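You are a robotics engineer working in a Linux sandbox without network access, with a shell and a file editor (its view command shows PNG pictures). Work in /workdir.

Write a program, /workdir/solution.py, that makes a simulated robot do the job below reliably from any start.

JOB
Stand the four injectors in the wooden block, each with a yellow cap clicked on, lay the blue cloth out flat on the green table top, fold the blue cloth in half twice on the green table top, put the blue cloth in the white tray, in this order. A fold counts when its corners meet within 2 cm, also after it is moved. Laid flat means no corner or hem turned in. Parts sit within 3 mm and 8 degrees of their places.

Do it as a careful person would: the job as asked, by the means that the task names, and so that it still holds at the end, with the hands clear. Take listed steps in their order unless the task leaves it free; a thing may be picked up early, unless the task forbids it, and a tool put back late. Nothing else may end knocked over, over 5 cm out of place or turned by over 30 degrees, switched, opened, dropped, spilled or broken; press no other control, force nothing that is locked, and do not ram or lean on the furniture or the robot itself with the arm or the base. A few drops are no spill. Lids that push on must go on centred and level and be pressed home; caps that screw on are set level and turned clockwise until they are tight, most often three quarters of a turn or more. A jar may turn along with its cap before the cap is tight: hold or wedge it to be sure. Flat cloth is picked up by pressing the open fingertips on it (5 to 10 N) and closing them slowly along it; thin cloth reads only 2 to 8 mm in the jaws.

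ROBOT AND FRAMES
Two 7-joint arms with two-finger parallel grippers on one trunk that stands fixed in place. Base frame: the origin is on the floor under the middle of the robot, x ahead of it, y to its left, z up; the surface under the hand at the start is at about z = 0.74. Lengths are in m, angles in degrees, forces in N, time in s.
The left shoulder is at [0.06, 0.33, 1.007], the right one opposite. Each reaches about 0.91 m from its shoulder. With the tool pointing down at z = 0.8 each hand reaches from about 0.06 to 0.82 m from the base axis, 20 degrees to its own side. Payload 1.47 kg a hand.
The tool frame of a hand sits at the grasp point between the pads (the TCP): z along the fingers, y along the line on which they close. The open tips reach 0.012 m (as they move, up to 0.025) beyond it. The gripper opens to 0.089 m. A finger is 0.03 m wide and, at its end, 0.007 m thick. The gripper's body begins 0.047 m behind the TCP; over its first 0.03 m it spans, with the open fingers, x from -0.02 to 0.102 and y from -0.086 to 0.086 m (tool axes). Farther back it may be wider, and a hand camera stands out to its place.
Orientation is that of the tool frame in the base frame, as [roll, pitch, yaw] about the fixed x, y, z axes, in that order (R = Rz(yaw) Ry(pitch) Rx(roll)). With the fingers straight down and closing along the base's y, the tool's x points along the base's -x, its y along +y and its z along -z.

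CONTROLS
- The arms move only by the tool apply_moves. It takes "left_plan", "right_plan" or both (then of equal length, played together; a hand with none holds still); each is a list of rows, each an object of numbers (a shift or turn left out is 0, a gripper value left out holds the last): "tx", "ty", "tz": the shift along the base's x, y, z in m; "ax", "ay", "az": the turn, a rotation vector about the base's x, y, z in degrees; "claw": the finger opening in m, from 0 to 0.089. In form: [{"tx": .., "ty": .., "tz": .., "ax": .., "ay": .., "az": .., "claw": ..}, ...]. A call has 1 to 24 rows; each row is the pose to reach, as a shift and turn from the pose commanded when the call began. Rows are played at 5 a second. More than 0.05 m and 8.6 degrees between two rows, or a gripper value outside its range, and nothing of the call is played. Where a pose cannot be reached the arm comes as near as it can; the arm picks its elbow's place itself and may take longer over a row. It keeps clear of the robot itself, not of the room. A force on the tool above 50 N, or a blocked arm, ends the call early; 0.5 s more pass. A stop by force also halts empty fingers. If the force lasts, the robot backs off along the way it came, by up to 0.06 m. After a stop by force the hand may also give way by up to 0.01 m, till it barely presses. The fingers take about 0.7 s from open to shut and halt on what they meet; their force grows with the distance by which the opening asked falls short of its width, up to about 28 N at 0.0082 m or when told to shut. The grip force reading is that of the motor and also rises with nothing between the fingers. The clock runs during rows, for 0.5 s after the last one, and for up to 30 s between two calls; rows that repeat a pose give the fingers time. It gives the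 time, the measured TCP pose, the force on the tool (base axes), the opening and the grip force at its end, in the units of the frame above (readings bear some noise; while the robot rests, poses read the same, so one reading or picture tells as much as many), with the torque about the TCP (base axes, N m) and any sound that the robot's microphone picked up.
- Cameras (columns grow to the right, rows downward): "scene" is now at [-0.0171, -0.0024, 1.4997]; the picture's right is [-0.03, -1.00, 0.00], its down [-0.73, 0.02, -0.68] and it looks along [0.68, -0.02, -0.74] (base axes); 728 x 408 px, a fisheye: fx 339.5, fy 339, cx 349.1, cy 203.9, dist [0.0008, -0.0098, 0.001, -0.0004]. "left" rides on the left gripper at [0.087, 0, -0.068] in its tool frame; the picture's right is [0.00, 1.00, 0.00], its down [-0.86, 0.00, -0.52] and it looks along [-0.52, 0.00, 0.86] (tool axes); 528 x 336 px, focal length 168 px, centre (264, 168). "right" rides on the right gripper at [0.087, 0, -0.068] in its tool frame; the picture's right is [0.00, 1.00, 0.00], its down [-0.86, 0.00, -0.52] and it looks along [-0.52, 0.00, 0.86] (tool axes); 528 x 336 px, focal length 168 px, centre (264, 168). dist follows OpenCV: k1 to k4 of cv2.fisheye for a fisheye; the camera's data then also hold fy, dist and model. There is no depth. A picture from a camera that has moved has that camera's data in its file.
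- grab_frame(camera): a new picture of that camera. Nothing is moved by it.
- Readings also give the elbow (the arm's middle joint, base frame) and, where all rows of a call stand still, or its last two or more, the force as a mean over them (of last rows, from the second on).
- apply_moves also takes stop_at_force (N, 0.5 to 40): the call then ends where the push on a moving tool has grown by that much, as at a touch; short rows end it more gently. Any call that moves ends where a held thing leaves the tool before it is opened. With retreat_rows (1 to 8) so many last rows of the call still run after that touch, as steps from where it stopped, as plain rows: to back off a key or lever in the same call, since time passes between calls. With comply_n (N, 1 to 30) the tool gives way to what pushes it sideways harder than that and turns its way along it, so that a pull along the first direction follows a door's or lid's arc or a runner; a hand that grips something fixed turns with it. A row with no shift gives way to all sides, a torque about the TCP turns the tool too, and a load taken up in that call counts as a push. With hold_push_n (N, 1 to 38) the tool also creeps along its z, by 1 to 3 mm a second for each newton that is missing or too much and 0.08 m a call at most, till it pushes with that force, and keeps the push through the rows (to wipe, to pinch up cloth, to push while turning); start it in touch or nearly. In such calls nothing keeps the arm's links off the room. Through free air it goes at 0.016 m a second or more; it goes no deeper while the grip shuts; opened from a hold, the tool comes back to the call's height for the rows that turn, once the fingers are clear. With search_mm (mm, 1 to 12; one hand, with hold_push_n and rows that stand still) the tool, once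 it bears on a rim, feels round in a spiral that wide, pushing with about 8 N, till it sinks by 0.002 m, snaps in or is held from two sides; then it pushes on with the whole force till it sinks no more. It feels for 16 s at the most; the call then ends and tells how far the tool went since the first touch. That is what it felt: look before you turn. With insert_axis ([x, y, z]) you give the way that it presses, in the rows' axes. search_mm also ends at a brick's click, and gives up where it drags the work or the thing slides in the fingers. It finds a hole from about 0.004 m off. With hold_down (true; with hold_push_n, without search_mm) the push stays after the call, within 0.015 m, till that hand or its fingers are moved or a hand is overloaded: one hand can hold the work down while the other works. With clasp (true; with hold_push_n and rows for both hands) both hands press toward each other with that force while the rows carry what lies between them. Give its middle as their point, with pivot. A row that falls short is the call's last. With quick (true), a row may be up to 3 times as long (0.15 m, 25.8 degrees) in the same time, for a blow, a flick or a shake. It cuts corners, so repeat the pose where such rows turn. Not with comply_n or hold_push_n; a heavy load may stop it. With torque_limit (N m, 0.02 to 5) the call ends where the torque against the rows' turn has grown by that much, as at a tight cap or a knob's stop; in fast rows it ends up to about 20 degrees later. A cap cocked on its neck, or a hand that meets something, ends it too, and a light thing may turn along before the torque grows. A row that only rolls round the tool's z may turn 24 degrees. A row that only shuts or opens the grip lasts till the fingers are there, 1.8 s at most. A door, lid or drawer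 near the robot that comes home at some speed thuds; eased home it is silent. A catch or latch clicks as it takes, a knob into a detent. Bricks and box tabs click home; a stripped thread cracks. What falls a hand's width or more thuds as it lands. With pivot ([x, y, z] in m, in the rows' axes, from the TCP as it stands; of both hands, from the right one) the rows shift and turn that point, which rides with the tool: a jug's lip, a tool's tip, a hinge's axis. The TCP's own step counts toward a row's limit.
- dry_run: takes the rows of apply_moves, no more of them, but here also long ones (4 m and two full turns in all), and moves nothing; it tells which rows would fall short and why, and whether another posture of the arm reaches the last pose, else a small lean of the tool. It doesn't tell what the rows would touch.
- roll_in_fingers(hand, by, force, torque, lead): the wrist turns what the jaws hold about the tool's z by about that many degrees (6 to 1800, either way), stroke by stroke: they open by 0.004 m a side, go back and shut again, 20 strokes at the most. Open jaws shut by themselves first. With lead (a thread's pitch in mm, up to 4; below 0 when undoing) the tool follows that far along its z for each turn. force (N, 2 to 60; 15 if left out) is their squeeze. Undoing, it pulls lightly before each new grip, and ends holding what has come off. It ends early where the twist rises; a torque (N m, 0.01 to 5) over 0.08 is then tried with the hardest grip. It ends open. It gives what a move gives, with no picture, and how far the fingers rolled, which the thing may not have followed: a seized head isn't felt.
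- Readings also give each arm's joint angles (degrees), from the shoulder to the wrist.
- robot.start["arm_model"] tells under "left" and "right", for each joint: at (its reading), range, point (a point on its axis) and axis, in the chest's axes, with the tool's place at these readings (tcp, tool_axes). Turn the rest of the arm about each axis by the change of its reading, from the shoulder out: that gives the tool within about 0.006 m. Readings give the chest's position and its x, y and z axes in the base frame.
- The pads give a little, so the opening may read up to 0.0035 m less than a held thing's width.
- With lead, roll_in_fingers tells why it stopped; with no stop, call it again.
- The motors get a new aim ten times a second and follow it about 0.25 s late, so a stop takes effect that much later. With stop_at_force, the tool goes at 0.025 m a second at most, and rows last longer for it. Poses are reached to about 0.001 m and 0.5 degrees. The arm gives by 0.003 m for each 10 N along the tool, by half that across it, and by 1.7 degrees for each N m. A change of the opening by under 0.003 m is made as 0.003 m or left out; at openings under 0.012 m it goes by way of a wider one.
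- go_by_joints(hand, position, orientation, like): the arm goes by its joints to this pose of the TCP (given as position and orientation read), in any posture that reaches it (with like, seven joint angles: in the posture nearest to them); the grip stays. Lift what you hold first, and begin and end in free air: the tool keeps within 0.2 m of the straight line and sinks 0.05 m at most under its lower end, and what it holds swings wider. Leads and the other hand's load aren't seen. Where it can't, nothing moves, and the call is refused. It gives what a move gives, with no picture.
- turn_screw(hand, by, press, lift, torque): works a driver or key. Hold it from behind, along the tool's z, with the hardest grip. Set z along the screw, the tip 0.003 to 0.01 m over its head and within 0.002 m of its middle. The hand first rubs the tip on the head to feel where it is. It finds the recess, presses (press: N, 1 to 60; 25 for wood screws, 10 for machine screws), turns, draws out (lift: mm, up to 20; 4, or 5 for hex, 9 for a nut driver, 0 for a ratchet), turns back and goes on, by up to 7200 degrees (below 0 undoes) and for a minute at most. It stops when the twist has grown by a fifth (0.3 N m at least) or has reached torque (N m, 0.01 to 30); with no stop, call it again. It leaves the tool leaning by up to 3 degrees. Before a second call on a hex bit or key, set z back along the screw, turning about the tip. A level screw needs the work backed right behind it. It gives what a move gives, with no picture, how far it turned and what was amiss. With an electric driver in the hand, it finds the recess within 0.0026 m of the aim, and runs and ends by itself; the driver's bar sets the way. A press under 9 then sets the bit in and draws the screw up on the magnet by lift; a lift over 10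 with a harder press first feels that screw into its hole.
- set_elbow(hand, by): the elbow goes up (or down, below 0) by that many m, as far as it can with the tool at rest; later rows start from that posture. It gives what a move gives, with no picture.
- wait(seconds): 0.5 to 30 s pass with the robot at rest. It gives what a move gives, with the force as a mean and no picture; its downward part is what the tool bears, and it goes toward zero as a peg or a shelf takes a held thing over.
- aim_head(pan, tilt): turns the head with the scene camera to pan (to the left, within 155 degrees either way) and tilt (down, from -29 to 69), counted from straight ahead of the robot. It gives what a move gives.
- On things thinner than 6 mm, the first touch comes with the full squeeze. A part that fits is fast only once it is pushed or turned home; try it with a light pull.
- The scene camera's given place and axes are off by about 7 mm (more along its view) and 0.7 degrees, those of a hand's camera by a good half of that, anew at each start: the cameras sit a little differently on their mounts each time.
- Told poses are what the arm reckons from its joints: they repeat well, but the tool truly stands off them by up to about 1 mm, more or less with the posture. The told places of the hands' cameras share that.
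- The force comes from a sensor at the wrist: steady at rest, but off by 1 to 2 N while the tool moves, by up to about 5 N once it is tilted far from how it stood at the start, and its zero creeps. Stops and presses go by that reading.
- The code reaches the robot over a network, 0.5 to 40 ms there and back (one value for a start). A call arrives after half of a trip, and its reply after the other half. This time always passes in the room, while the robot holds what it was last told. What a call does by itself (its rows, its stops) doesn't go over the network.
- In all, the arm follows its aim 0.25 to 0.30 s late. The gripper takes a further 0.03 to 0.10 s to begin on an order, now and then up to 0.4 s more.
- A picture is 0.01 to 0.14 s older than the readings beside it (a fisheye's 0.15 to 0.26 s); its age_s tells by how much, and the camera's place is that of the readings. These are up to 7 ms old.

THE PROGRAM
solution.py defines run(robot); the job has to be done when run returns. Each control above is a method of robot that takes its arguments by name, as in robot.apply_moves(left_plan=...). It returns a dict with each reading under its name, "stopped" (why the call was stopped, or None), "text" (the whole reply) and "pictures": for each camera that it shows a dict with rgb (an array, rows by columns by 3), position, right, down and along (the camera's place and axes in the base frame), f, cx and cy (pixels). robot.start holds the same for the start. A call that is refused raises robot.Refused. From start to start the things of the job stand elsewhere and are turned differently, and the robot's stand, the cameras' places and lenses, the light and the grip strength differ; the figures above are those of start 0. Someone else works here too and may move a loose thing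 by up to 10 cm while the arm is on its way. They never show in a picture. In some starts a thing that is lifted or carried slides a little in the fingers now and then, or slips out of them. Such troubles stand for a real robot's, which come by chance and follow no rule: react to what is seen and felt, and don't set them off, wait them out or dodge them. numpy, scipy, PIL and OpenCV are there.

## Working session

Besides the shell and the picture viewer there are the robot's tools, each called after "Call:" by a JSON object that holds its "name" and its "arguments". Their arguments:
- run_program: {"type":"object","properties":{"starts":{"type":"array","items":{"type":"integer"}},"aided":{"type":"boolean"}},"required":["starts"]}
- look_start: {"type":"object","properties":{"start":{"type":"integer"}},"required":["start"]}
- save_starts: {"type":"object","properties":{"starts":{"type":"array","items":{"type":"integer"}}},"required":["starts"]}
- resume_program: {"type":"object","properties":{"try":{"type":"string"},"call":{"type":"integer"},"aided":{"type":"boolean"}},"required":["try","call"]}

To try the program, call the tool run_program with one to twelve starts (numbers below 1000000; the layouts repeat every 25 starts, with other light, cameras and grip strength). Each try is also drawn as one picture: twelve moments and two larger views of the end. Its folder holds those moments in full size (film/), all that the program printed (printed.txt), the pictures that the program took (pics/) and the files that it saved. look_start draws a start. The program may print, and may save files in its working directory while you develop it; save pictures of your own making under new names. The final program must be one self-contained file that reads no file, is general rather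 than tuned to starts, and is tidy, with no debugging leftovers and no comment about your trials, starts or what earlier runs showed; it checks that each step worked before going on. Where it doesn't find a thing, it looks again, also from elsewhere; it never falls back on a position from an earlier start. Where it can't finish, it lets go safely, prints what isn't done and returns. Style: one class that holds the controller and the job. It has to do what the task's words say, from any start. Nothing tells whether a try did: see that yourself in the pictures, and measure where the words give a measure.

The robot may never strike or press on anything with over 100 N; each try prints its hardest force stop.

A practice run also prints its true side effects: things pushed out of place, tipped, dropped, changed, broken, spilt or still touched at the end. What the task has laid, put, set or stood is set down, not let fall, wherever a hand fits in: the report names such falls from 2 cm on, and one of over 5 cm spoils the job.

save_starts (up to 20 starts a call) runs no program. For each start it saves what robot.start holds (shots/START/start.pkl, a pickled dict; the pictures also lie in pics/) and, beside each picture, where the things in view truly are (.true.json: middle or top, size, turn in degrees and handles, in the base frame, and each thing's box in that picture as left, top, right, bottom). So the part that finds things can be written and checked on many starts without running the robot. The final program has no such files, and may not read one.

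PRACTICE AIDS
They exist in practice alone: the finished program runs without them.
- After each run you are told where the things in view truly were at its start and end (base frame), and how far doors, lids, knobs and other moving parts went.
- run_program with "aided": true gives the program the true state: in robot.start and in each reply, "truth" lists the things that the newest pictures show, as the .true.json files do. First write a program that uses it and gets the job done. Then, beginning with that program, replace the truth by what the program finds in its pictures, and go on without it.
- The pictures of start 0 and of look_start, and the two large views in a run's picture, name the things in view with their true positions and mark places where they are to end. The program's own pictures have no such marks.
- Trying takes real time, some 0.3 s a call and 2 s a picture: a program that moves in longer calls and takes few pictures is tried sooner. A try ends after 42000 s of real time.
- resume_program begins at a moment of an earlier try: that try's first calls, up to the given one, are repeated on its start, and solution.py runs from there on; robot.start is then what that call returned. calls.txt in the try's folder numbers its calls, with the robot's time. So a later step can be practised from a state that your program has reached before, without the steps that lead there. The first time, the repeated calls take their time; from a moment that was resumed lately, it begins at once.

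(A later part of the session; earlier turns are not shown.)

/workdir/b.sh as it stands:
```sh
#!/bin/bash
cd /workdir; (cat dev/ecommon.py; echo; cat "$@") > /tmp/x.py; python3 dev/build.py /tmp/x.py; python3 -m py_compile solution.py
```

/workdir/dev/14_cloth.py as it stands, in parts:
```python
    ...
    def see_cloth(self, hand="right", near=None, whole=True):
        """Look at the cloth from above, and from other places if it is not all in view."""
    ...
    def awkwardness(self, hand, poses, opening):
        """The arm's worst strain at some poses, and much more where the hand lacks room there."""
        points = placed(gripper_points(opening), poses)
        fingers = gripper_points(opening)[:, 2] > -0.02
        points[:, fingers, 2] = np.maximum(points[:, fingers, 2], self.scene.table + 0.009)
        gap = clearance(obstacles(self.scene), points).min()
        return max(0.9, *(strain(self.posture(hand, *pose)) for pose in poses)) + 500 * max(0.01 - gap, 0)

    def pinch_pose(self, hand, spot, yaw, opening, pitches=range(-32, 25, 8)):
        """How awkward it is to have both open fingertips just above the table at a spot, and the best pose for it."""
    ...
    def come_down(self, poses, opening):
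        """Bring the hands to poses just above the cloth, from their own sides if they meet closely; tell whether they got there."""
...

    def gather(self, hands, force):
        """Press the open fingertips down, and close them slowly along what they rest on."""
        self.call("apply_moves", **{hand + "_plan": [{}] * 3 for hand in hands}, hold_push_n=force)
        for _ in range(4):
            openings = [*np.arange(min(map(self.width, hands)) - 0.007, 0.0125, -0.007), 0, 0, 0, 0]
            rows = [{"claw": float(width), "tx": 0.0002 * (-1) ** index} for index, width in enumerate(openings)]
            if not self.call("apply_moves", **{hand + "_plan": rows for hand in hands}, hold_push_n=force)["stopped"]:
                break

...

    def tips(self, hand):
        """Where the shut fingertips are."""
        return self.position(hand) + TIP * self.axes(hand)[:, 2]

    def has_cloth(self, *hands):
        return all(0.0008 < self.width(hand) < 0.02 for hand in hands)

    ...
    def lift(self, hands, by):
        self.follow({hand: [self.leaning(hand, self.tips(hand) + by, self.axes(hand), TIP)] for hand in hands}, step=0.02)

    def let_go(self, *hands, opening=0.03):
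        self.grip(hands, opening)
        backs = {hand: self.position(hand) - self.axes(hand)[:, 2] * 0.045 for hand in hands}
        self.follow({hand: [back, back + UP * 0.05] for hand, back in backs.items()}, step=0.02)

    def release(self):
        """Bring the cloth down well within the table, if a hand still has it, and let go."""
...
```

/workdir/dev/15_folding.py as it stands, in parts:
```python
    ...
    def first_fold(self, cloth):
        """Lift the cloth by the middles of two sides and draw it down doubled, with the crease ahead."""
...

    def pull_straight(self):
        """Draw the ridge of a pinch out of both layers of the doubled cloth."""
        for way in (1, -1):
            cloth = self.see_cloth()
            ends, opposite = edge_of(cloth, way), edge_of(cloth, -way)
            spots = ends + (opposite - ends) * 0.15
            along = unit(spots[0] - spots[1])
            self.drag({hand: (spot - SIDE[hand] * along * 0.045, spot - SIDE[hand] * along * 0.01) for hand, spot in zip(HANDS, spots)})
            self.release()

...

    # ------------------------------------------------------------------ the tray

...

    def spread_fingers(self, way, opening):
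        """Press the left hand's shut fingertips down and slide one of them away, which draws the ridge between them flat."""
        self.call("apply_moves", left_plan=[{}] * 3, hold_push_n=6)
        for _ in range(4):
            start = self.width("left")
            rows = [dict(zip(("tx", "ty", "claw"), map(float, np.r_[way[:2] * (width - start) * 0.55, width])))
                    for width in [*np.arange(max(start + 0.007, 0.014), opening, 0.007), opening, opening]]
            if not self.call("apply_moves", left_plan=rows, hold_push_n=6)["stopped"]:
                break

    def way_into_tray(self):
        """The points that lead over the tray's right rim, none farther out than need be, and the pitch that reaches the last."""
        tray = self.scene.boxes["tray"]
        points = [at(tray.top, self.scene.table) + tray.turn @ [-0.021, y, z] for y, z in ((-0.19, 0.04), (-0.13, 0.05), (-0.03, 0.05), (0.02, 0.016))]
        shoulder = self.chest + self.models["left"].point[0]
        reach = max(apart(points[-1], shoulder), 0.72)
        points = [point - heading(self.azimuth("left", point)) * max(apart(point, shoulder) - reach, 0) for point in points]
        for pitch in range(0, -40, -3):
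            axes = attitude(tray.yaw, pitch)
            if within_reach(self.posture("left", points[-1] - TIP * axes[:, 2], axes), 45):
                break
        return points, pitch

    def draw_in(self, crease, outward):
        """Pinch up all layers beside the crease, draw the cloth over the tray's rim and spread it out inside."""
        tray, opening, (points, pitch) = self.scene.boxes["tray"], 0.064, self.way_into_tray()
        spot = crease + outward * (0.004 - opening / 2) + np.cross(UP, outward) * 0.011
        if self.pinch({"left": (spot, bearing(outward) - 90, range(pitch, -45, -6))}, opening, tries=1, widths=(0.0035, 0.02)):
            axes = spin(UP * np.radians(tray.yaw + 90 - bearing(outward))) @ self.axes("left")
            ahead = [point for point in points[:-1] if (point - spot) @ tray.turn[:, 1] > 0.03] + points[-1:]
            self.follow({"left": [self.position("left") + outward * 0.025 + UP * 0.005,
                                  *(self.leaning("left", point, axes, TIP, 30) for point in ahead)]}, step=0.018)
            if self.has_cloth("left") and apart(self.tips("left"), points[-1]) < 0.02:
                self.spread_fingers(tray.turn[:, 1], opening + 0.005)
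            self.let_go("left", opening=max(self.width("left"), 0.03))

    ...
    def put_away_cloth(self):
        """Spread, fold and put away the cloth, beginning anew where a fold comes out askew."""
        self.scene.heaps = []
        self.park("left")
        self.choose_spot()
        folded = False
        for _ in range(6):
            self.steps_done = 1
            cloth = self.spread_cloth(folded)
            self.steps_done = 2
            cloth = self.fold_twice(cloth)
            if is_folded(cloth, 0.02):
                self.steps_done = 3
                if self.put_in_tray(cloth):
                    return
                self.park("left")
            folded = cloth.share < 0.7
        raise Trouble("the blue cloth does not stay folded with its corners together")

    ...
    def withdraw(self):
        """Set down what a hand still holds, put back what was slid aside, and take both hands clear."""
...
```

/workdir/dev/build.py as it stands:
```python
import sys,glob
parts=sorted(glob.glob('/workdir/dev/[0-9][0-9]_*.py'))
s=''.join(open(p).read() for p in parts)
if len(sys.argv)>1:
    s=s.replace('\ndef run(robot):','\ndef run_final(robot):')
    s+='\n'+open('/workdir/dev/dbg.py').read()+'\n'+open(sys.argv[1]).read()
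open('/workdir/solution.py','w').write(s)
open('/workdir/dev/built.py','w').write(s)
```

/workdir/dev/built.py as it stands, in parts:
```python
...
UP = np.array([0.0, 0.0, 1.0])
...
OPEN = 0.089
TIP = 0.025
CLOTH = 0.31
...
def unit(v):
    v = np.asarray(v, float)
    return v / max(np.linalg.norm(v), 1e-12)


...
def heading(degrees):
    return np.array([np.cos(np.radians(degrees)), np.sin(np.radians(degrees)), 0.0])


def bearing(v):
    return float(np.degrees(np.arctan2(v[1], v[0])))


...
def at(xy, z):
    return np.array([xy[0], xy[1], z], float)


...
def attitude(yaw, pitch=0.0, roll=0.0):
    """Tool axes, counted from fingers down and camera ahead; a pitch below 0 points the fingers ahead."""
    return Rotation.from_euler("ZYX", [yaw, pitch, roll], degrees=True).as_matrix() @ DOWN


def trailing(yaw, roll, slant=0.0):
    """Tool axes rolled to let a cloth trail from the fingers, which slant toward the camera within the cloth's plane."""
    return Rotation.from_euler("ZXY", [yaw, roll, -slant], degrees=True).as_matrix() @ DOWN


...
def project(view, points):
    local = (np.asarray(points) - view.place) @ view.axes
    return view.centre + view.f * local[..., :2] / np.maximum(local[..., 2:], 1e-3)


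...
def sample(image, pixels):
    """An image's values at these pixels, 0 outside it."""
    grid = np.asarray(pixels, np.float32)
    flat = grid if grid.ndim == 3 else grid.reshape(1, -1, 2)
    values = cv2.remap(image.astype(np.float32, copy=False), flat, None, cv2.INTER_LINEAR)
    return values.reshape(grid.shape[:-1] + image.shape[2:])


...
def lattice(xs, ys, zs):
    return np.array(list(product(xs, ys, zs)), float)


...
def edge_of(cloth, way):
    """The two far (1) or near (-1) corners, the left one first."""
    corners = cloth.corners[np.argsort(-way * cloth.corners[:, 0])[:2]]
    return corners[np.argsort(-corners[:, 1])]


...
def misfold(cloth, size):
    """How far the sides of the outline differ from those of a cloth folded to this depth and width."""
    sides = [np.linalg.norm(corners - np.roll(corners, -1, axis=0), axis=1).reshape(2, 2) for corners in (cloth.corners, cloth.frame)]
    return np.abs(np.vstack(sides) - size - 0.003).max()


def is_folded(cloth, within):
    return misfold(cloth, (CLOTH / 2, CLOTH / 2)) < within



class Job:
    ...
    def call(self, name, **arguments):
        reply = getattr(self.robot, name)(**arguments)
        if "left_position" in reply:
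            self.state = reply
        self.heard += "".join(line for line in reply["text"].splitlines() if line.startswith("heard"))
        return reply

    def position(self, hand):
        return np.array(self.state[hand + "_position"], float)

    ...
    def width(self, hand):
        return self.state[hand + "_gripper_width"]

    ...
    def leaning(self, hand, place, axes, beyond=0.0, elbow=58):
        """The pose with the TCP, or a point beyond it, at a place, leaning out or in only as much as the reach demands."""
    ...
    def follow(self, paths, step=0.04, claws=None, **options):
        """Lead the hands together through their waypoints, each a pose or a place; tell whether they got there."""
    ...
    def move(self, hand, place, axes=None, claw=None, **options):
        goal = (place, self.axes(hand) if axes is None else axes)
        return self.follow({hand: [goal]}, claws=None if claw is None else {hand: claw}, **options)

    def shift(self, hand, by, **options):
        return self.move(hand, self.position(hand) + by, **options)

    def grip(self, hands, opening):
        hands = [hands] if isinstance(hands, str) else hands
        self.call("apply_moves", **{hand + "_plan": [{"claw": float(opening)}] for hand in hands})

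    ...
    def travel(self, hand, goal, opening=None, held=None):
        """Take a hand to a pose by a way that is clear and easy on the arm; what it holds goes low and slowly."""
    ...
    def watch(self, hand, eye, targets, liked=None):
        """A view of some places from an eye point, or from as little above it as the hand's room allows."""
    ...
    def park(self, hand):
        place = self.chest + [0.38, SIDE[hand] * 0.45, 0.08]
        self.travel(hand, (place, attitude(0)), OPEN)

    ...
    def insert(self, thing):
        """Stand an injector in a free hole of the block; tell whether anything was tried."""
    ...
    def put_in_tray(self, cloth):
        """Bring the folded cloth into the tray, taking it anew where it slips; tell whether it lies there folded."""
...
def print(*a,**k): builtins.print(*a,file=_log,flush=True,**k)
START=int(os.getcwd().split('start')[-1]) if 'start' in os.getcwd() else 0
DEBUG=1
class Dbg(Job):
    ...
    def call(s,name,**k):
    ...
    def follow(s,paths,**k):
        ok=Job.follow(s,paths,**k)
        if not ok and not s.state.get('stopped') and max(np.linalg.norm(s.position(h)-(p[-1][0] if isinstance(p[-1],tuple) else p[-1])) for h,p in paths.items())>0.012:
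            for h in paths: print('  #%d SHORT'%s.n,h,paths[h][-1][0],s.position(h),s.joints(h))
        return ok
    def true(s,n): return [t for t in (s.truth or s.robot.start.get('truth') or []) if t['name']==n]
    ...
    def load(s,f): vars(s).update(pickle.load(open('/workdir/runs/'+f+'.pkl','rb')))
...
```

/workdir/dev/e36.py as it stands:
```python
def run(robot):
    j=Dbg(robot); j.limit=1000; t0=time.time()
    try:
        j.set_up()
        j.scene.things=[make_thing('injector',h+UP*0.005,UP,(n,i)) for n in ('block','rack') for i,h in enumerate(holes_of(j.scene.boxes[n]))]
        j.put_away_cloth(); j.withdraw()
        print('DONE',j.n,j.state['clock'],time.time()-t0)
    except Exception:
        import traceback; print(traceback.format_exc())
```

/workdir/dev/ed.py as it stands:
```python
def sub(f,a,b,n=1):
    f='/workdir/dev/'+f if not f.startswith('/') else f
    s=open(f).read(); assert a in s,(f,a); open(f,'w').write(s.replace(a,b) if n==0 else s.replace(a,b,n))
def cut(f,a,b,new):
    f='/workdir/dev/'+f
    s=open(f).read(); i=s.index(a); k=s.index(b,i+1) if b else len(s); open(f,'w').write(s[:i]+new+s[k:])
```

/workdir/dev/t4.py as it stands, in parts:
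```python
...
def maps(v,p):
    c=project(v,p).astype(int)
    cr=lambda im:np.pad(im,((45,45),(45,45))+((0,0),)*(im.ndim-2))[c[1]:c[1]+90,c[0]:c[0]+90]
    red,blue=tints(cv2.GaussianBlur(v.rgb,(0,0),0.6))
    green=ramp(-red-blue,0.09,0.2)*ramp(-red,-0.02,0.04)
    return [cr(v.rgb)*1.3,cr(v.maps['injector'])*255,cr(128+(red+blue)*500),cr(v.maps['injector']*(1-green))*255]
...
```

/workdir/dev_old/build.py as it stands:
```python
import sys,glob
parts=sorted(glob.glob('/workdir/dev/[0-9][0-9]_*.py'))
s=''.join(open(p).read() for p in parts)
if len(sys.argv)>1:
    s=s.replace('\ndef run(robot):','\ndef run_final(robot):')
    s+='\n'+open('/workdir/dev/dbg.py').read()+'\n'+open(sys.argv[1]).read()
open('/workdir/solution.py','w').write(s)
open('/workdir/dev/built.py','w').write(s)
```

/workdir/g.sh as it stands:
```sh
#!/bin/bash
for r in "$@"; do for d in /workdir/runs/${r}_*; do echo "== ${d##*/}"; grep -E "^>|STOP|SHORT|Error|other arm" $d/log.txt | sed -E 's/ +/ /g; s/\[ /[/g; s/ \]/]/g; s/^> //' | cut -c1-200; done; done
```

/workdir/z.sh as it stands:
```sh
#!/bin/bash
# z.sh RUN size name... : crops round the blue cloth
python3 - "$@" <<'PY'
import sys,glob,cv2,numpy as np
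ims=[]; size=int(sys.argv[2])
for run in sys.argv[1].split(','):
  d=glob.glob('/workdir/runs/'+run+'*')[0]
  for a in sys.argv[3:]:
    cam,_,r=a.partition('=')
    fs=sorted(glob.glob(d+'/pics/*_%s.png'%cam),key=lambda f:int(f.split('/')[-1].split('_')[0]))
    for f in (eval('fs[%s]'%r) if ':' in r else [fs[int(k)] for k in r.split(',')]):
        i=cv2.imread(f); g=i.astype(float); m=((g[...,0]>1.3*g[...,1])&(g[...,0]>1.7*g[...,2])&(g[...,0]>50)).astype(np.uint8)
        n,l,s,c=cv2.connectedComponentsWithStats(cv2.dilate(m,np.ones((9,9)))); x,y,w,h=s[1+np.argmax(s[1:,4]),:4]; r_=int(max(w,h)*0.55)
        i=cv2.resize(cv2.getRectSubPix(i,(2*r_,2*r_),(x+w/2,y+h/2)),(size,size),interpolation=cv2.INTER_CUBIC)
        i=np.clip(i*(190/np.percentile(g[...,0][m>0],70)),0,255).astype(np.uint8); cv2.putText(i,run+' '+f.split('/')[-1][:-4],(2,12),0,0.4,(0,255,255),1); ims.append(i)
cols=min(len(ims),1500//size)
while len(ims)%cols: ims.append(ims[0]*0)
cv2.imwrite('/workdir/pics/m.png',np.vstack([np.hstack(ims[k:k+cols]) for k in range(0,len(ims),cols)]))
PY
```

Call:
{"name": "resume_program", "arguments": {"try": "070_start183", "call": 275, "aided": true}}

```text
start 183: the program ran to its end; ended at 710 s after 68 calls; force stops 0; side effects: none; picture: runs/106_start183/film.png
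truly, at the start (base frame, m): tested injector middle [0.498, 0.36, 0.765], turned 11.0 degrees; tested injector middle [0.67, 0.348, 0.802], turned -90.0 degrees; tested injector middle [0.67, 0.302, 0.802], turned -90.0 degrees; tested injector middle [0.67, 0.256, 0.802], turned -90.0 degrees; yellow dust cap middle [0.45, 0.322, 0.759], turned -179.0 degrees; yellow dust cap middle [0.485, 0.238, 0.759], turned 19.0 degrees; yellow dust cap middle [0.436, 0.252, 0.747], turned -178.0 degrees; blue cloth middle [0.559, -0.36, 0.761], its own corners [[0.61, -0.28, 0.741], [0.6, -0.404, 0.741], [0.508, -0.378, 0.741], [0.596, -0.277, 0.748]], 20% lying open; green table top top [0.77, 0.14, 0.74], turned -90.0 degrees; cloth tray top [0.84, 0.325, 0.744], turned -90.0 degrees; orange t-shirt middle [0.563, 0.605, 0.783], its own corners (two of the hem, then the upper outer ends) [[0.444, 0.605, 0.749], [0.602, 0.621, 0.745], [0.464, 0.49, 0.756], [0.485, 0.686, 0.749]], the middle of its top edge [0.691, 0.534, 0.746], 14% lying open; laundry tray middle [0.57, 0.597, 0.762], turned -90.0 degrees; red peg middle [0.785, -0.205, 0.746], turned -4.0 degrees
truly, at the end (base frame, m): tested injector middle [0.498, 0.36, 0.765], turned 11.0 degrees; tested injector middle [0.67, 0.348, 0.802], turned -90.0 degrees; tested injector middle [0.67, 0.302, 0.802], turned -90.0 degrees; tested injector middle [0.67, 0.256, 0.802], turned -90.0 degrees; yellow dust cap middle [0.623, 0.33, 0.759], turned 81.0 degrees; yellow dust cap middle [0.45, 0.322, 0.759], turned -179.0 degrees; yellow dust cap middle [0.485, 0.238, 0.759], turned 19.0 degrees; yellow dust cap middle [0.436, 0.252, 0.747], turned -178.0 degrees; blue cloth middle [0.82, 0.311, 0.749], its own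 corners [[0.744, 0.242, 0.747], [0.744, 0.239, 0.753], [0.742, 0.242, 0.756], [0.742, 0.242, 0.746]], 25% lying open; green table top top [0.77, 0.14, 0.74], turned -90.0 degrees; cloth tray top [0.84, 0.325, 0.744], turned -90.0 degrees; carrying block middle [0.572, 0.325, 0.777], turned -90.0 degrees; injector board middle [0.58, 0.325, 0.77], turned -90.0 degrees; white tray middle [0.84, 0.325, 0.751], turned -90.0 degrees; orange t-shirt middle [0.563, 0.605, 0.783], its own corners (two of the hem, then the upper outer ends) [[0.444, 0.605, 0.749], [0.602, 0.621, 0.745], [0.464, 0.49, 0.756], [0.485, 0.686, 0.749]], the middle of its top edge [0.691, 0.534, 0.746], 14% lying open; laundry tray middle [0.57, 0.597, 0.762], turned -90.0 degrees
```

Call:
{"name": "resume_program", "arguments": {"try": "041_start126", "call": 176, "aided": true}}

```text
start 126: the program ran to its end; ended at 430 s after 33 calls; force stops 0; side effects: none; picture: runs/107_start126/film.png
truly, at the start (base frame, m): tested injector middle [0.57, 0.344, 0.802], turned -90.0 degrees; tested injector middle [0.57, 0.298, 0.802], turned -90.0 degrees; tested injector middle [0.57, 0.252, 0.802], turned -90.0 degrees; tested injector middle [0.57, 0.206, 0.802], turned -90.0 degrees; yellow dust cap middle [0.528, 0.278, 0.759], turned -95.0 degrees; yellow dust cap middle [0.524, 0.373, 0.759], turned 161.0 degrees; yellow dust cap middle [0.529, 0.33, 0.759], turned 143.0 degrees; yellow dust cap middle [0.407, 0.355, 0.759], turned 63.0 degrees; blue cloth middle [0.413, -0.366, 0.757], its own corners [[0.519, -0.292, 0.741], [0.479, -0.402, 0.741], [0.343, -0.378, 0.741], [0.331, -0.284, 0.741]], 29% lying open; green table top top [0.67, 0.09, 0.74],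 turned -90.0 degrees; cloth tray top [0.74, 0.275, 0.744], turned -90.0 degrees; carrying block middle [0.472, 0.275, 0.777], turned -90.0 degrees; injector board middle [0.48, 0.275, 0.77], turned -90.0 degrees; red peg middle [0.685, -0.255, 0.746], turned -4.0 degrees; yellow peg middle [0.685, -0.305, 0.746], turned 5.0 degrees
truly, at the end (base frame, m): blue cloth middle [0.486, 0.02, 0.744], its own corners [[0.411, -0.066, 0.741], [0.413, -0.064, 0.747], [0.406, -0.032, 0.741], [0.408, -0.037, 0.742]], 27% lying open; green table top top [0.67, 0.09, 0.74], turned -90.0 degrees; carrying block middle [0.472, 0.276, 0.777], turned -90.0 degrees; injector board middle [0.48, 0.275, 0.77], turned -90.0 degrees; white tray middle [0.74, 0.275, 0.751], turned -90.0 degrees; red peg middle [0.685, -0.255, 0.746], turned -4.0 degrees
```

```bash
cd /workdir; ./g.sh 105 106 107
```

```text
== 105_start183
ends 163.7 157.6 true 158.0 157.0 -159.0 -157.0
ends 160.5 154.1 true 156.0 155.0 -154.0 -152.0
ends 138.4 132.2 true 137.0 136.0 -135.0 -133.0
ends 130.0 122.5 true 129.0 128.0 -126.0 -124.0
{'go': 0, 'off': -0.003} w 9.6 8.8 pre -29 -29 -33 -33 shut -58 -58 -60 -60 slip -1 0 op 71.5 asym 13
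end S20 (1,-4) (9,-4) (-1,12) w29.6
== 106_start183
ends 163.4 157.6 true 158.0 157.0 -159.0 -157.0
ends 160.2 155.8 true 155.0 154.0 -157.0 -155.0
ends 137.4 133.8 true 135.0 134.0 -137.0 -135.0
ends 131.6 127.4 true 129.0 128.0 -131.0 -129.0
{'off': 0.001} w 5.2 4.4 pre -29 -29 -28 -28 shut -63 -62 -63 -63 slip -1 0 op 78.1 asym -3
end S13 (1,-6) (4,-11) (0,-7) w30.4
mis 6.0
gathered S14 (0,-6) (3,-12) (-1,-8) w6.4
drawn p-12 S10 (1,1) (2,-2) (0,0) w6.4
spread S10 (2,0) (2,-3) (0,0) w68.8
mis 13.5
== 107_start126
ends 158.0 159.9 true 157.0 157.0 -158.0 -156.0
ends 154.9 156.8 true 153.0 154.0 -155.0 -152.0
ends 132.6 133.7 true 132.0 131.0 -133.0 -132.0
{'go': 0, 'off': 0.003} w 12.9 12.3 pre -25 -25 -25 -25 shut -62 -62 -55 -56 slip 0 0 op 85.3 asym -21
end S34 (2,-5) (5,-34) (7,-32) w30.3
```

```bash
cd /workdir; cp dev/15_folding.py dev/old15f.txt; cat dev/ed.py; cat dev/03_shapes.py
```

```text
def sub(f,a,b,n=1):
    f='/workdir/dev/'+f if not f.startswith('/') else f
    s=open(f).read(); assert a in s,(f,a); open(f,'w').write(s.replace(a,b) if n==0 else s.replace(a,b,n))
def cut(f,a,b,new):
    f='/workdir/dev/'+f
    s=open(f).read(); i=s.index(a); k=s.index(b,i+1) if b else len(s); open(f,'w').write(s[:i]+new+s[k:])

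# ---------------------------------------------------------------------- shapes

# Round things as stacked cylinders (from, to, radius) along an axis that points up when they stand.
PROFILES = {"injector": np.array([(-45, -30, 3.5), (-30, -1.5, 9.5), (-1.5, 29, 12), (29, 35, 8), (35, 45, 6)]) / 1000,
            "cap": np.array([(-7, 7, 8.5)]) / 1000}
SIZES = {"block": (0.054, 0.184, 0.050), "rack": (0.0365, 0.182, 0.048), "board": (0.270, 0.200, 0.012),
         "tray": (0.235, 0.235, 0.022), "basket": (0.264, 0.290, 0.045)}
RACK_ON_BOARD = 0.090
HOLES = np.array([0.069, 0.023, -0.023, -0.069])
HOLE_RADIUS = 0.010


def make_box(top, yaw, size):
    """An upright box, given by the middle of its top."""
    half = np.asarray(size, float) / 2
    return Record(top=np.asarray(top, float), yaw=yaw, half=half, place=top - half * UP, turn=spin(UP * np.radians(yaw)))


def make_thing(kind, place, axis, seat=("loose", 0)):
    return Record(kind=kind, place=np.asarray(place, float), axis=unit(axis), seat=seat,
                  misfit=9.0, seen=False, sound=False, sure=0.0, cost=0.0, examined=False)


def holes_of(box):
    return box.top + np.outer(HOLES, box.turn[:, 1])


def rack_parts(rack):
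    """The two plates of the rack as one slab, and its two end walls."""
    depth, length, height = 2 * rack.half
    return [make_box(rack.top, rack.yaw, (depth, length, 0.024))] + [
        make_box(rack.top + rack.turn[:, 1] * side * (length / 2 - 0.002), rack.yaw, (depth, 0.004, height)) for side in (1, -1)]


def tray_walls(tray):
    return [make_box(tray.top + heading(tray.yaw + turn) * (tray.half[0] - 0.004), tray.yaw + turn, (0.008, *2 * tray.half[1:]))
            for turn in range(0, 360, 90)]


def box_distance(box, points):
    x, y, z = np.moveaxis(np.abs((points - box.place) @ box.turn) - box.half, -1, 0)
    return np.sqrt(x.clip(0) ** 2 + y.clip(0) ** 2 + z.clip(0) ** 2) + np.minimum(np.maximum(np.maximum(x, y), z), 0)


def thing_distance(thing, points):
    offset = points - thing.place
    along = offset @ thing.axis
    across = np.sqrt(np.maximum(offset ** 2 @ np.ones(3) - along ** 2, 0))
    nearest = np.inf
    for low, high, radius in PROFILES[thing.kind]:
        ends, side = np.maximum(low - along, along - high), across - radius
        nearest = np.minimum(nearest, np.sqrt(ends.clip(0) ** 2 + side.clip(0) ** 2) + np.minimum(np.maximum(ends, side), 0))
    return nearest


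def depth_below(kind, rise):
    """How far a thing reaches below its middle when its axis has this upward part."""
    low, high, radius = PROFILES[kind].T
    rise = np.asarray(rise, float)[..., None]
    return (np.maximum(-low * rise, -high * rise) + radius * np.sqrt(np.maximum(1 - rise ** 2, 0))).max(axis=-1)


def frame_of(axis):
    """Axes whose third is the given one and whose first is level."""
    level = unit(np.cross(UP, axis)) if abs(axis[2]) < 0.999 else unit(np.cross([0.0, 1.0, 0.0], axis))
    return np.column_stack([level, np.cross(axis, level), axis])


def skin_of(thing):
    """Points on the surface of a thing."""
    ring = np.array([heading(angle) for angle in range(0, 360, 45)])
    local = [ring * radius + UP * along for low, high, radius in PROFILES[thing.kind] for along in np.linspace(low, high, 3)]
    return thing.place + np.vstack(local) @ frame_of(thing.axis).T


def entry_depth(box, origin, directions):
    """How far rays run before they enter a box; infinite for those that miss it."""
    start, slope = (origin - box.place) @ box.turn, directions @ box.turn + 1e-9
    one, two = (-box.half - start) / slope, (box.half - start) / slope
    enter, leave = np.minimum(one, two).max(axis=-1), np.maximum(one, two).min(axis=-1)
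    return np.where((enter < leave) & (enter > 0), enter, np.inf)


def outline_distance(thing, origin, directions):
    """How far rays of unit length pass outside a thing (below 0: through it)."""
    offset = thing.place - origin
    miss = directions * (directions @ offset)[:, None] - offset
    facing = directions @ thing.axis
    sine = np.sqrt(np.maximum(1 - facing ** 2, 1e-6))
    along = miss @ thing.axis / sine
    across = np.sqrt(np.maximum((miss ** 2).sum(axis=1) - along ** 2, 0))
    angles = np.radians([0, 12, 28, 48, 69, 90])[:, None]
    girth = np.sqrt((np.cos(angles) * facing) ** 2 + np.sin(angles) ** 2)
    nearest = np.inf
    for low, high, radius in PROFILES[thing.kind]:
        past = np.maximum(low * sine - along, along - high * sine)
        nearest = np.minimum(nearest, (past * np.cos(angles) + across * np.sin(angles) - radius * girth).max(axis=0))
    return nearest
```

```bash
cd /workdir; sed -n 1,45p dev/05_planning.py
```

```text
# ---------------------------------------------------------------------- room for the hand

def lattice(xs, ys, zs):
    return np.array(list(product(xs, ys, zs)), float)


@lru_cache(maxsize=None)
def gripper_points(opening):
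    """Points on the fingers, body, camera and wrist of a hand, in tool axes."""
    profile = [(0, 7, 15), (4, 7, 15), (8, 7, 15), (13, 12, 15), (21, 12, 15), (29, 12, 15), (38, 13, 15),
               (45, 17, 14), (52, 26, 10), (58, 35, 9), (65, 45, 9), (80, 38, 9)]
    fingers = [(part * wide, side * (opening / 2 + out), tip_reach(opening) - back)
               for back, thick, wide in np.array(profile) / 1000 for side in (1, -1) for out in (0, thick)
               for part in (-1, -0.5, 0, 0.5, 1)]
    ring = np.array([heading(angle) for angle in range(0, 360, 18)])
    square = ring / np.abs(ring).max(axis=1, keepdims=True)
    return np.vstack([fingers, lattice(np.linspace(-0.024, 0.026, 5), np.linspace(-0.051, 0.051, 9), [-0.047]),
                      *[square * [wide, 0.052, 0] - UP * back for wide, back in ((0.029, 0.065), (0.032, 0.085), (0.037, 0.12))],
                      *[ring * wide - UP * back for wide, back in ((0.05, 0.16), (0.05, 0.21), (0.065, 0.26), (0.065, 0.31))],
                      lattice([-0.06, -0.045], [-0.02, 0, 0.02], [-0.072, -0.093, -0.115]),
                      lattice([0.068, 0.083, 0.098], np.linspace(-0.022, 0.022, 4), [-0.058, -0.09]),
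                      lattice([0.112], [-0.022, 0, 0.022], [-0.08])])


def obstacles(scene, *left_out):
    """What a hand must keep clear of: each with its distance function and its bounds."""
    boxes = {name: box for name, box in scene.boxes.items() if not any(box is other for other in left_out)}
    solid = [box for name, box in boxes.items() if name not in ("rack", "board", "tray")] + scene.heaps
    solid += tray_walls(boxes["tray"]) if "tray" in boxes else []
    solid += rack_parts(boxes["rack"]) if "rack" in boxes else []
    if "board" in boxes:
        solid.append(make_box(boxes["board"].top - UP * 0.001, boxes["board"].yaw, SIZES["board"]))
    if "basket" in boxes:
        basket = boxes["basket"]
        solid += [make_box(basket.top + UP * high, basket.yaw, 2 * basket.half + [-2 * inset, -2 * inset, high])
                  for high, inset in ((0.045, 0.035), (0.11, 0.08))]
    things = [thing for thing in scene.things if not any(thing is other for other in left_out)]
    parts = [(box_distance, box, np.abs(box.turn) @ box.half) for box in solid]
    parts += [(thing_distance, thing, np.abs(thing.axis) * PROFILES[thing.kind].max() + 0.012) for thing in things]
    return Record(floor=scene.table - 0.001, parts=parts,
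                  ceiling=max((shape.place[2] + bounds[2] for _, shape, bounds in parts), default=scene.table))


def clearance(room, points):
```

```bash
cd /workdir; python3 - <<'EOF'
import sys; sys.path.insert(0,'dev')
from ed import *
cut('14_cloth.py','    def gather(','    def tips(','''    def slide_fingers(self, hands, force, goal=0.0, still=np.zeros(3)):
        """Press the fingertips down, and close or open them slowly along what they rest on; still points to one that keeps its place."""
        self.call("apply_moves", **{hand + "_plan": [{}] * 3 for hand in hands}, hold_push_n=force)
        for _ in range(4):
            start = min(map(self.width, hands))
            step = np.copysign(0.007, goal - start)
            openings = [width for width in np.arange(start + step, goal - step / 2, step) if width > 0.0125] + [goal] * (2 if goal else 4)
            shifts = [still[:2] * (max(start, 0.008) - max(width, 0.008)) * 0.52 + [0.0002 * (-1) ** index, 0] for index, width in enumerate(openings)]
            rows = [dict(zip(("tx", "ty", "claw"), map(float, (*shift, width)))) for shift, width in zip(shifts, openings)]
            if not self.call("apply_moves", **{hand + "_plan": rows for hand in hands}, hold_push_n=force)["stopped"]:
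                break

    def pinch(self, spots, opening=0.046, force=9, tries=3, widths=(0.0018, 0.0095), **options):
        """Press the open fingertips on the cloth and close them along it; spots gives each hand its place and yaw."""
        hands = list(spots)
        for wider, aside in ((0, 0), (0.007, 0.003), (0.014, -0.003))[:tries]:
            poses = {hand: self.pinch_pose(hand, spot + heading(yaw + 90) * aside, yaw, opening + wider, *pitches)
                     for hand, (spot, yaw, *pitches) in spots.items() if hand in hands}
            if max(cost for cost, _ in poses.values()) > 4 or not self.come_down({hand: poses[hand][1] for hand in hands}, opening + wider):
                return False
            self.slide_fingers(hands, force, **options)
            self.follow({hand: [self.position(hand) + UP * 0.012] for hand in hands}, step=0.01)
            if DEBUG: print('  #%d pinch' % self.n, {hand: ((self.tips(hand) - self.spot).round(3), round(spots[hand][1]), self.width(hand)) for hand in hands})
            hands = [hand for hand in hands if not widths[0] < self.width(hand) < widths[1]]
            if not hands:
                return True
            self.let_go(*hands)
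        return False

''')
cut('15_folding.py','    def pull_straight(','    # ------------------------------------------------------------------ the tray','''    def measure_strip(self, spot, across):
        """Look at the doubled cloth from close above a spot; give its middle and its length along the line through that spot."""
        view, line = self.view("left"), np.linspace(0.1, 0.19, 180)[:, None] * across
        starts = at(spot, self.scene.table + 0.003) + np.linspace(-0.02, 0.02, 9)[:, None, None] * np.cross(across, UP)
        left, right = (0.1 + 0.09 * (sample(view.maps["cloth"], project(view, starts + line * side)) > 0.5).mean() for side in (1, -1))
        return spot + across * (left - right) / 2, left + right

    def take_middle(self, spot, across):
        """Crease the middle of the doubled cloth, and gather it in steps into a loop taller than the pads, whose neck they grip."""
        def pose(opening, above=0.0):
            place, axes = self.pinch_pose("left", spot + across * 0.0007, bearing(across) - 90, opening, [0])[1]
            return place + UP * above, axes

        if not self.travel("left", pose(OPEN, 0.06), OPEN):
            return False
        for stage in range(8):
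            spot, length = self.measure_strip(spot, across)
            opening, goal = (length - 0.176, 0.0) if stage else (0.04, 0.028)
            if opening > OPEN:
                opening, goal = 0.086, max(0.158 - opening, 0.034)
            if opening < 0.04 or not self.move("left", *pose(opening), claw=opening, step=0.012):
                break
            self.slide_fingers(["left"], 9, goal)
            if not goal:
                self.shift("left", UP * 0.015, step=0.01)
                if DEBUG: print('  #%d loop' % self.n, stage, '%.4f' % opening, self.width("left"))
                if 0.003 < self.width("left") < 0.0078:
                    return True
                self.shift("left", -UP * 0.01, step=0.01)
                self.slide_fingers(["left"], 9, opening)
            self.move("left", *pose(self.width("left"), 0.006), claw=min(self.width("left") + 0.006, OPEN), step=0.01)
            self.move("left", *pose(OPEN, 0.06), claw=OPEN, step=0.012)
        return False

    def second_fold(self, cloth):
        """Lift the doubled cloth by its middle and draw it down doubled again, with the crease to the left."""
        corners, ends = edge_of(cloth, -1), edge_of(cloth, 1)
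        self.park("right")
        if self.take_middle(0.57 * corners.mean(axis=0) + 0.43 * ends.mean(axis=0), unit(corners[0] - corners[1] + ends[0] - ends[1])):
            ahead = np.clip(0.48 - self.spot[0], -0.06, 0.03)
            shape = (-0.22, 0.12, 0), (-0.22, 0.109, 0), (-0.152, 0.083, 22), (-0.114, 0.058, 36), (-0.076, 0.022, 45), (-0.046, 0.01, 45), (0, 0.009, 45)
            paths = [[self.leaning("left", self.spot + [ahead, end + y, z], trailing(0, -roll), TIP, 40) for y, z, roll in shape]
                     for end in np.arange(0.06, -0.05, -0.02)]
            self.lift(["left"], UP * 0.11)
            if self.has_cloth("left"):
                self.follow({"left": min(paths, key=lambda path: max(self.awkwardness("left", path[-1:], 0.0), 1.5))}, step=0.022)
        self.release()

    def fold_twice(self, cloth):
        """Fold the flat cloth and measure it after each fold; give the cloth as it then lies."""
        self.first_fold(cloth)
        cloth = self.see_cloth()
        if DEBUG: print('  mis1 %.4f' % misfold(cloth, (CLOTH / 2, CLOTH)))
        if misfold(cloth, (CLOTH / 2, CLOTH)) < 0.012:
            self.second_fold(cloth)
            cloth = self.see_cloth()
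        if DEBUG: print('  mis2 %.4f' % misfold(cloth, (CLOTH / 2, CLOTH / 2)))
        return cloth

''')
cut('15_folding.py','    def spread_fingers(','    def way_into_tray','')
sub('15_folding.py','"], 0.064, self.way_into','"], 0.068, self.way_into')
sub('15_folding.py','widths=(0.0035, 0.02)):','widths=(0.0035, 0.02), still=-outward):')
sub('15_folding.py','self.spread_fingers(tray.turn[:, 1], opening + 0.005)','self.slide_fingers(["left"], 6, opening + 0.006, -tray.turn[:, 1])')
sub('15_folding.py','if is_folded(cloth, 0.02):','if is_folded(cloth, 0.011):')
s=open('dev/e36.py').read()
s=s.replace("j.limit=1000","j.limit=720").replace("j.put_away_cloth(); j.withdraw()","""j.put_away_cloth(); t=j.scene.boxes['tray']; K=np.array(j.true('blue cloth')[0]['own_corners']).mean(0)
        for e in ((-0.03,-0.05,0.14),(-0.02,-0.14,0.1)): j.watch('left',K+e,K+lattice((-.03,.06),(-.03,.06),[0]),attitude(0,-30))
        j.withdraw()""")
open('dev/e36.py','w').write(s)
EOF
grep -n "gather\|spread_fingers" dev/[0-9]*.py; ./b.sh dev/e36.py; cat dev/fake.py | head -40
```

```text
dev/15_folding.py:27:        """Crease the middle of the doubled cloth, and gather it in steps into a loop taller than the pads, whose neck they grip."""
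# kinematic stand-in: exec after off.py
VERB=0
class Refused(Exception): pass
class Fake:
    Refused=Refused
    def __init__(s):
        s.start=R.start; s.j=Job(R); s.q={h:s.j.joints(h) for h in HANDS}; s.p={h:s.j.pose(h) for h in HANDS}; s.w={h:OPEN for h in HANDS}; s.t=0; s.n=0; s.scene=None; s.tag=''; s.rep={}
        for h in HANDS: s.q[h]=s.j.posture(h,*s.p[h])
    def note(s,k,v,big=True):
        d=s.rep.setdefault(s.tag,{}); d[k]=(max if big else min)(d.get(k,v),v)
    def reply(s,stopped=None,**k):
        s.n+=1; o=dict(text='',stopped=stopped,clock=s.t,**k)
        for h in HANDS:
            o.update({h+'_position':s.p[h][0],h+'_orientation':Rotation.from_matrix(s.p[h][1]).as_euler('xyz',degrees=True),h+'_joint angles':s.q[h],h+'_gripper_width':max(s.w[h],0.005),h+'_force':np.zeros(3)})
        return o
    def check(s):
        B={h:placed(gripper_points(round(s.w[h],3)),[s.p[h]])[0] for h in HANDS}
        if np.linalg.norm(s.p['left'][0]-s.p['right'][0])<0.45:
            from scipy.spatial import cKDTree
            g=cKDTree(B['left']).query(B['right'])[0].min(); s.note('gap',g,False)
            if g<0.012 and VERB: print('   gap',s.tag,g,[(s.p[h][0],A(s.p[h][1])) for h in HANDS])
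        for h in HANDS:
            q=s.q[h]; s.note('J4'+h[0],q[3]); s.note('J6'+h[0],q[5],False); s.note('J7'+h[0],abs(q[6])); s.note('J5'+h[0],abs(q[4]))
            if s.scene is not None and s.scene.boxes:
                sc=Record(**vars(s.scene)); t=sc.boxes['tray']; sc.boxes={k:b for k,b in sc.boxes.items() if k!='tray'}; sc.boxes.update({i:make_box(t.top+heading(t.yaw+90*i)*0.116,t.yaw+90*i,(0.004,0.235,0.022)) for i in range(4)}); room=obstacles(sc); room.floor=0.7; s.note('clr',clearance(room,B[h][None])[0],False)
    def apply_moves(s,left_plan=None,right_plan=None,**k):
        P={h:p for h,p in zip(HANDS,(left_plan,right_plan)) if p}; p0=dict(s.p); last={h:np.zeros(6) for h in P}
        for rows in zip(*P.values()):
            for h,r in zip(P,rows):
                v=np.array([r.get(x,0) for x in ('tx','ty','tz','ax','ay','az')],float)
                if np.linalg.norm((v-last[h])[:3])>0.05 or np.degrees((Rotation.from_rotvec(v[3:],degrees=True)*Rotation.from_rotvec(last[h][3:],degrees=True).inv()).magnitude())>8.6: raise Refused('step')
                last[h]=v; pose=(p0[h][0]+v[:3],spin(np.radians(v[3:]))@p0[h][1]); s.w[h]=r.get('claw',s.w[h])
                q=s.j.posture(h,*pose,s.q[h])
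                if q is None: print('   UNREACH',s.tag,h,pose[0],A(pose[1])); return s.reply('reach')
                s.q[h],s.p[h]=q,pose
            s.t+=0.2; s.note('t',s.t); s.check()
        s.t+=0.5; return s.reply()
    def go_by_joints(s,hand,position,like,orientation):
        print('   swing',s.tag,hand,np.round(position,2)); s.q[hand]=np.array(like); s.p[hand]=(np.array(position),Rotation.from_euler('xyz',orientation,degrees=True).as_matrix()); s.t+=3; return s.reply()
    def wait(s,seconds): s.t+=seconds; return s.reply()
```

```bash
cd /workdir; cat > dev/e43.py <<'EOF'
FROM=eval(open('/workdir/q.txt').read())
def run(robot):
    j=Dbg(robot); j.load('%s_start%d/st%d'%(FROM[START][0],START,FROM[START][1])); j.scene.views=[]
    try:
        j.second_fold(j.see_cloth()); c=j.see_cloth(); print('  mis2 %.4f' % misfold(c, (CLOTH / 2, CLOTH / 2))); print(j.put_in_tray(c)); j.withdraw()
    except Exception:
        import traceback; print('>',traceback.format_exc())
EOF
echo "{126:('041',176),183:('070',275)}" > q.txt; ./b.sh dev/e43.py
```

```text
(no output)
```

Call:
{"name": "resume_program", "arguments": {"try": "041_start126", "call": 176, "aided": true}}

```text
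start 126: the program ran to its end; ended at 559 s after 99 calls; force stops 0; side effects: none; picture: runs/108_start126/film.png
truly, at the start (base frame, m): tested injector middle [0.57, 0.344, 0.802], turned -90.0 degrees; tested injector middle [0.57, 0.298, 0.802], turned -90.0 degrees; tested injector middle [0.57, 0.252, 0.802], turned -90.0 degrees; tested injector middle [0.57, 0.206, 0.802], turned -90.0 degrees; yellow dust cap middle [0.528, 0.278, 0.759], turned -95.0 degrees; yellow dust cap middle [0.524, 0.373, 0.759], turned 161.0 degrees; yellow dust cap middle [0.529, 0.33, 0.759], turned 143.0 degrees; yellow dust cap middle [0.407, 0.355, 0.759], turned 63.0 degrees; blue cloth middle [0.413, -0.366, 0.757], its own corners [[0.519, -0.292, 0.741], [0.479, -0.402, 0.741], [0.343, -0.378, 0.741], [0.331, -0.284, 0.741]], 29% lying open; green table top top [0.67, 0.09, 0.74], turned -90.0 degrees; cloth tray top [0.74, 0.275, 0.744], turned -90.0 degrees; carrying block middle [0.472, 0.275, 0.777], turned -90.0 degrees; injector board middle [0.48, 0.275, 0.77], turned -90.0 degrees; red peg middle [0.685, -0.255, 0.746], turned -4.0 degrees; yellow peg middle [0.685, -0.305, 0.746], turned 5.0 degrees
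truly, at the end (base frame, m): tested injector middle [0.57, 0.344, 0.802], turned -90.0 degrees; tested injector middle [0.57, 0.298, 0.802], turned -90.0 degrees; tested injector middle [0.57, 0.252, 0.802], turned -90.0 degrees; tested injector middle [0.57, 0.206, 0.802], turned -90.0 degrees; yellow dust cap middle [0.528, 0.278, 0.759], turned -95.0 degrees; yellow dust cap middle [0.524, 0.373, 0.759], turned 161.0 degrees; yellow dust cap middle [0.529, 0.33, 0.759], turned 143.0 degrees; yellow dust cap middle [0.407, 0.355, 0.759], turned 63.0 degrees; blue cloth middle [0.726, 0.281, 0.753], its own corners [[0.657, 0.201, 0.746], [0.655, 0.216, 0.752], [0.656, 0.207, 0.745], [0.655, 0.218, 0.747]], 23% lying open; green table top top [0.67, 0.09, 0.74], turned -90.0 degrees; cloth tray top [0.74, 0.275, 0.744], turned -90.0 degrees; orange t-shirt middle [0.463, 0.555, 0.783], its own corners (two of the hem, then the upper outer ends) [[0.344, 0.555, 0.749], [0.502, 0.571, 0.745], [0.364, 0.44, 0.756], [0.385, 0.636, 0.749]], the middle of its top edge [0.591, 0.484, 0.746], 14% lying open; laundry tray middle [0.47, 0.547, 0.762], turned -90.0 degrees; carrying block middle [0.472, 0.275, 0.777], turned -90.0 degrees; injector board middle [0.48, 0.275, 0.77], turned -90.0 degrees
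```

```bash
cd /workdir; cut -c1-200 runs/108_*/log.txt
```

```text
#6 386s CLOTH 0.535 0.49 0.754 S315 (-99,-158,1) (-102,-157,6) (-101,157,11) (-102,156,5)
  #35 loop 3 0.0794 0.0081
  #46 loop 4 0.0881 0.0072
  #53 TEXT left hand out of reach, approached as far as the arm can: row 1
#60 483s CLOTH 0.255 0.24 0.773 S26 (-81,-49,1) (-80,-34,9) (-85,-23,1) (-81,-35,1)
  mis2 0.0186
#73 506s CLOTH 0.250 0.24 0.773 S26 (-81,-49,1) (-80,-34,9) (-85,-23,1) (-81,-35,1)
  tray spare -0.261 -0.111 over -0.132 mis 0.0199 [0.7403 0.276  0.762 ] 0.11389006313674249
  #78 pinch {'left': (array([-0.013,  0.039,  0.009]), -3, 0.0051)}
#96 550s CLOTH 0.267 0.23 0.775 S17 (166,251,6) (164,266,12) (165,257,5) (164,268,7)
  tray spare 0.030 0.055 over 0.036 mis 0.0200 [0.74   0.2758 0.762 ] 0.08135155848219397
True
```

```bash
cd /workdir; sed -n '/^ *19[0-9]/,/^ *23[0-9]/p' runs/108_*/calls.txt | cut -c1-110 | tail -32; ./z.sh 108 210 left=0:5 right=-1 left=-1
```

```text
199 414.7 s wait
200 414.7 s grab_frame
201 416.7 s apply_moves
202 417.9 s apply_moves
203 420.3 s apply_moves
204 421.7 s apply_moves
205 423.7 s apply_moves
206 424.7 s wait
207 424.7 s grab_frame
208 426.8 s apply_moves
209 428.8 s apply_moves
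210 432.4 s apply_moves
211 433.8 s apply_moves
212 434.9 s apply_moves
213 436.1 s apply_moves
214 439.9 s apply_moves
215 441.3 s apply_moves
216 443.3 s apply_moves
217 444.3 s wait
218 444.4 s grab_frame
219 446.6 s apply_moves
220 448.3 s apply_moves
221 452.3 s apply_moves
222 453.7 s apply_moves
223 456.0 s apply_moves
224 461.1 s apply_moves
225 462.6 s apply_moves
226 464.6 s apply_moves
227 465.5 s apply_moves
228 467.7 s apply_moves
229 469.5 s set_elbow
230 473.9 s apply_moves
```

View /workdir/pics/m.png

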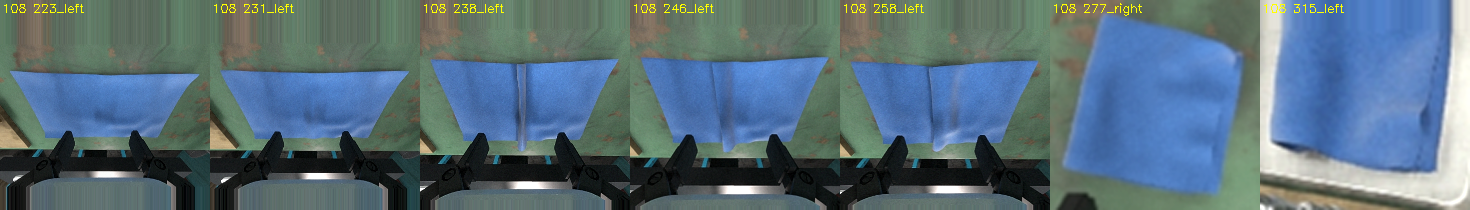

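```bash
cd /workdir; python3 - <<'EOF'
import sys; sys.path.insert(0,'dev')
from ed import *
sub('15_folding.py','''            opening, goal = (length - 0.176, 0.0) if stage else (0.04, 0.028)
            if opening > OPEN:
                opening, goal = 0.086, max(0.158 - opening, 0.034)
''','''            opening, goal = (length - self.REST, 0.0) if stage else (0.04, 0.028)
            if opening > OPEN + 0.007:
                opening, goal = opening - 0.075 + self.GOAL, self.GOAL
            opening = min(opening, OPEN)
''')
sub('15_folding.py','np.linspace(0.1, 0.19, 180)','np.linspace(0.07, 0.19, 240)')
sub('15_folding.py','0.1 + 0.09 * (sample','0.07 + 0.12 * (sample')
sub('15_folding.py','''self.shift("left", UP * 0.015, step=0.01)
                if DEBUG: print('  #%d loop' % self.n, stage, '%.4f' % opening, self.width("left"))
                if 0.003 < self.width("left") < 0.0078:
                    return True
                self.shift("left", -UP * 0.01, step=0.01)''','''self.shift("left", UP * 0.04, step=0.01)
                middle, rest = self.measure_strip(self.tips("left"), across)
                if DEBUG: print('  #%d loop' % self.n, stage, 'op %.1f w %.1f asym %.1f rest %.0f' % (opening * 1000, self.width("left") * 1000, 2000 * (middle - self.tips("left")) @ across, rest * 1000), np.sort(((np.array(self.true('blue cloth')[0]['own_corners']) - self.tips("left")) @ across * 1000).round()))
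                if 0.003 < self.width("left") < 0.0095:
                    return True
                self.shift("left", -UP * 0.035, step=0.01)''')
sub('e36.py','j.limit=720;','j.limit=680; j.REST,j.GOAL=((0.205,0.038),(0.178,0.032))[START in (202,204,207,211,214)];')
EOF
./b.sh dev/e36.py
```

```text
(no output)
```

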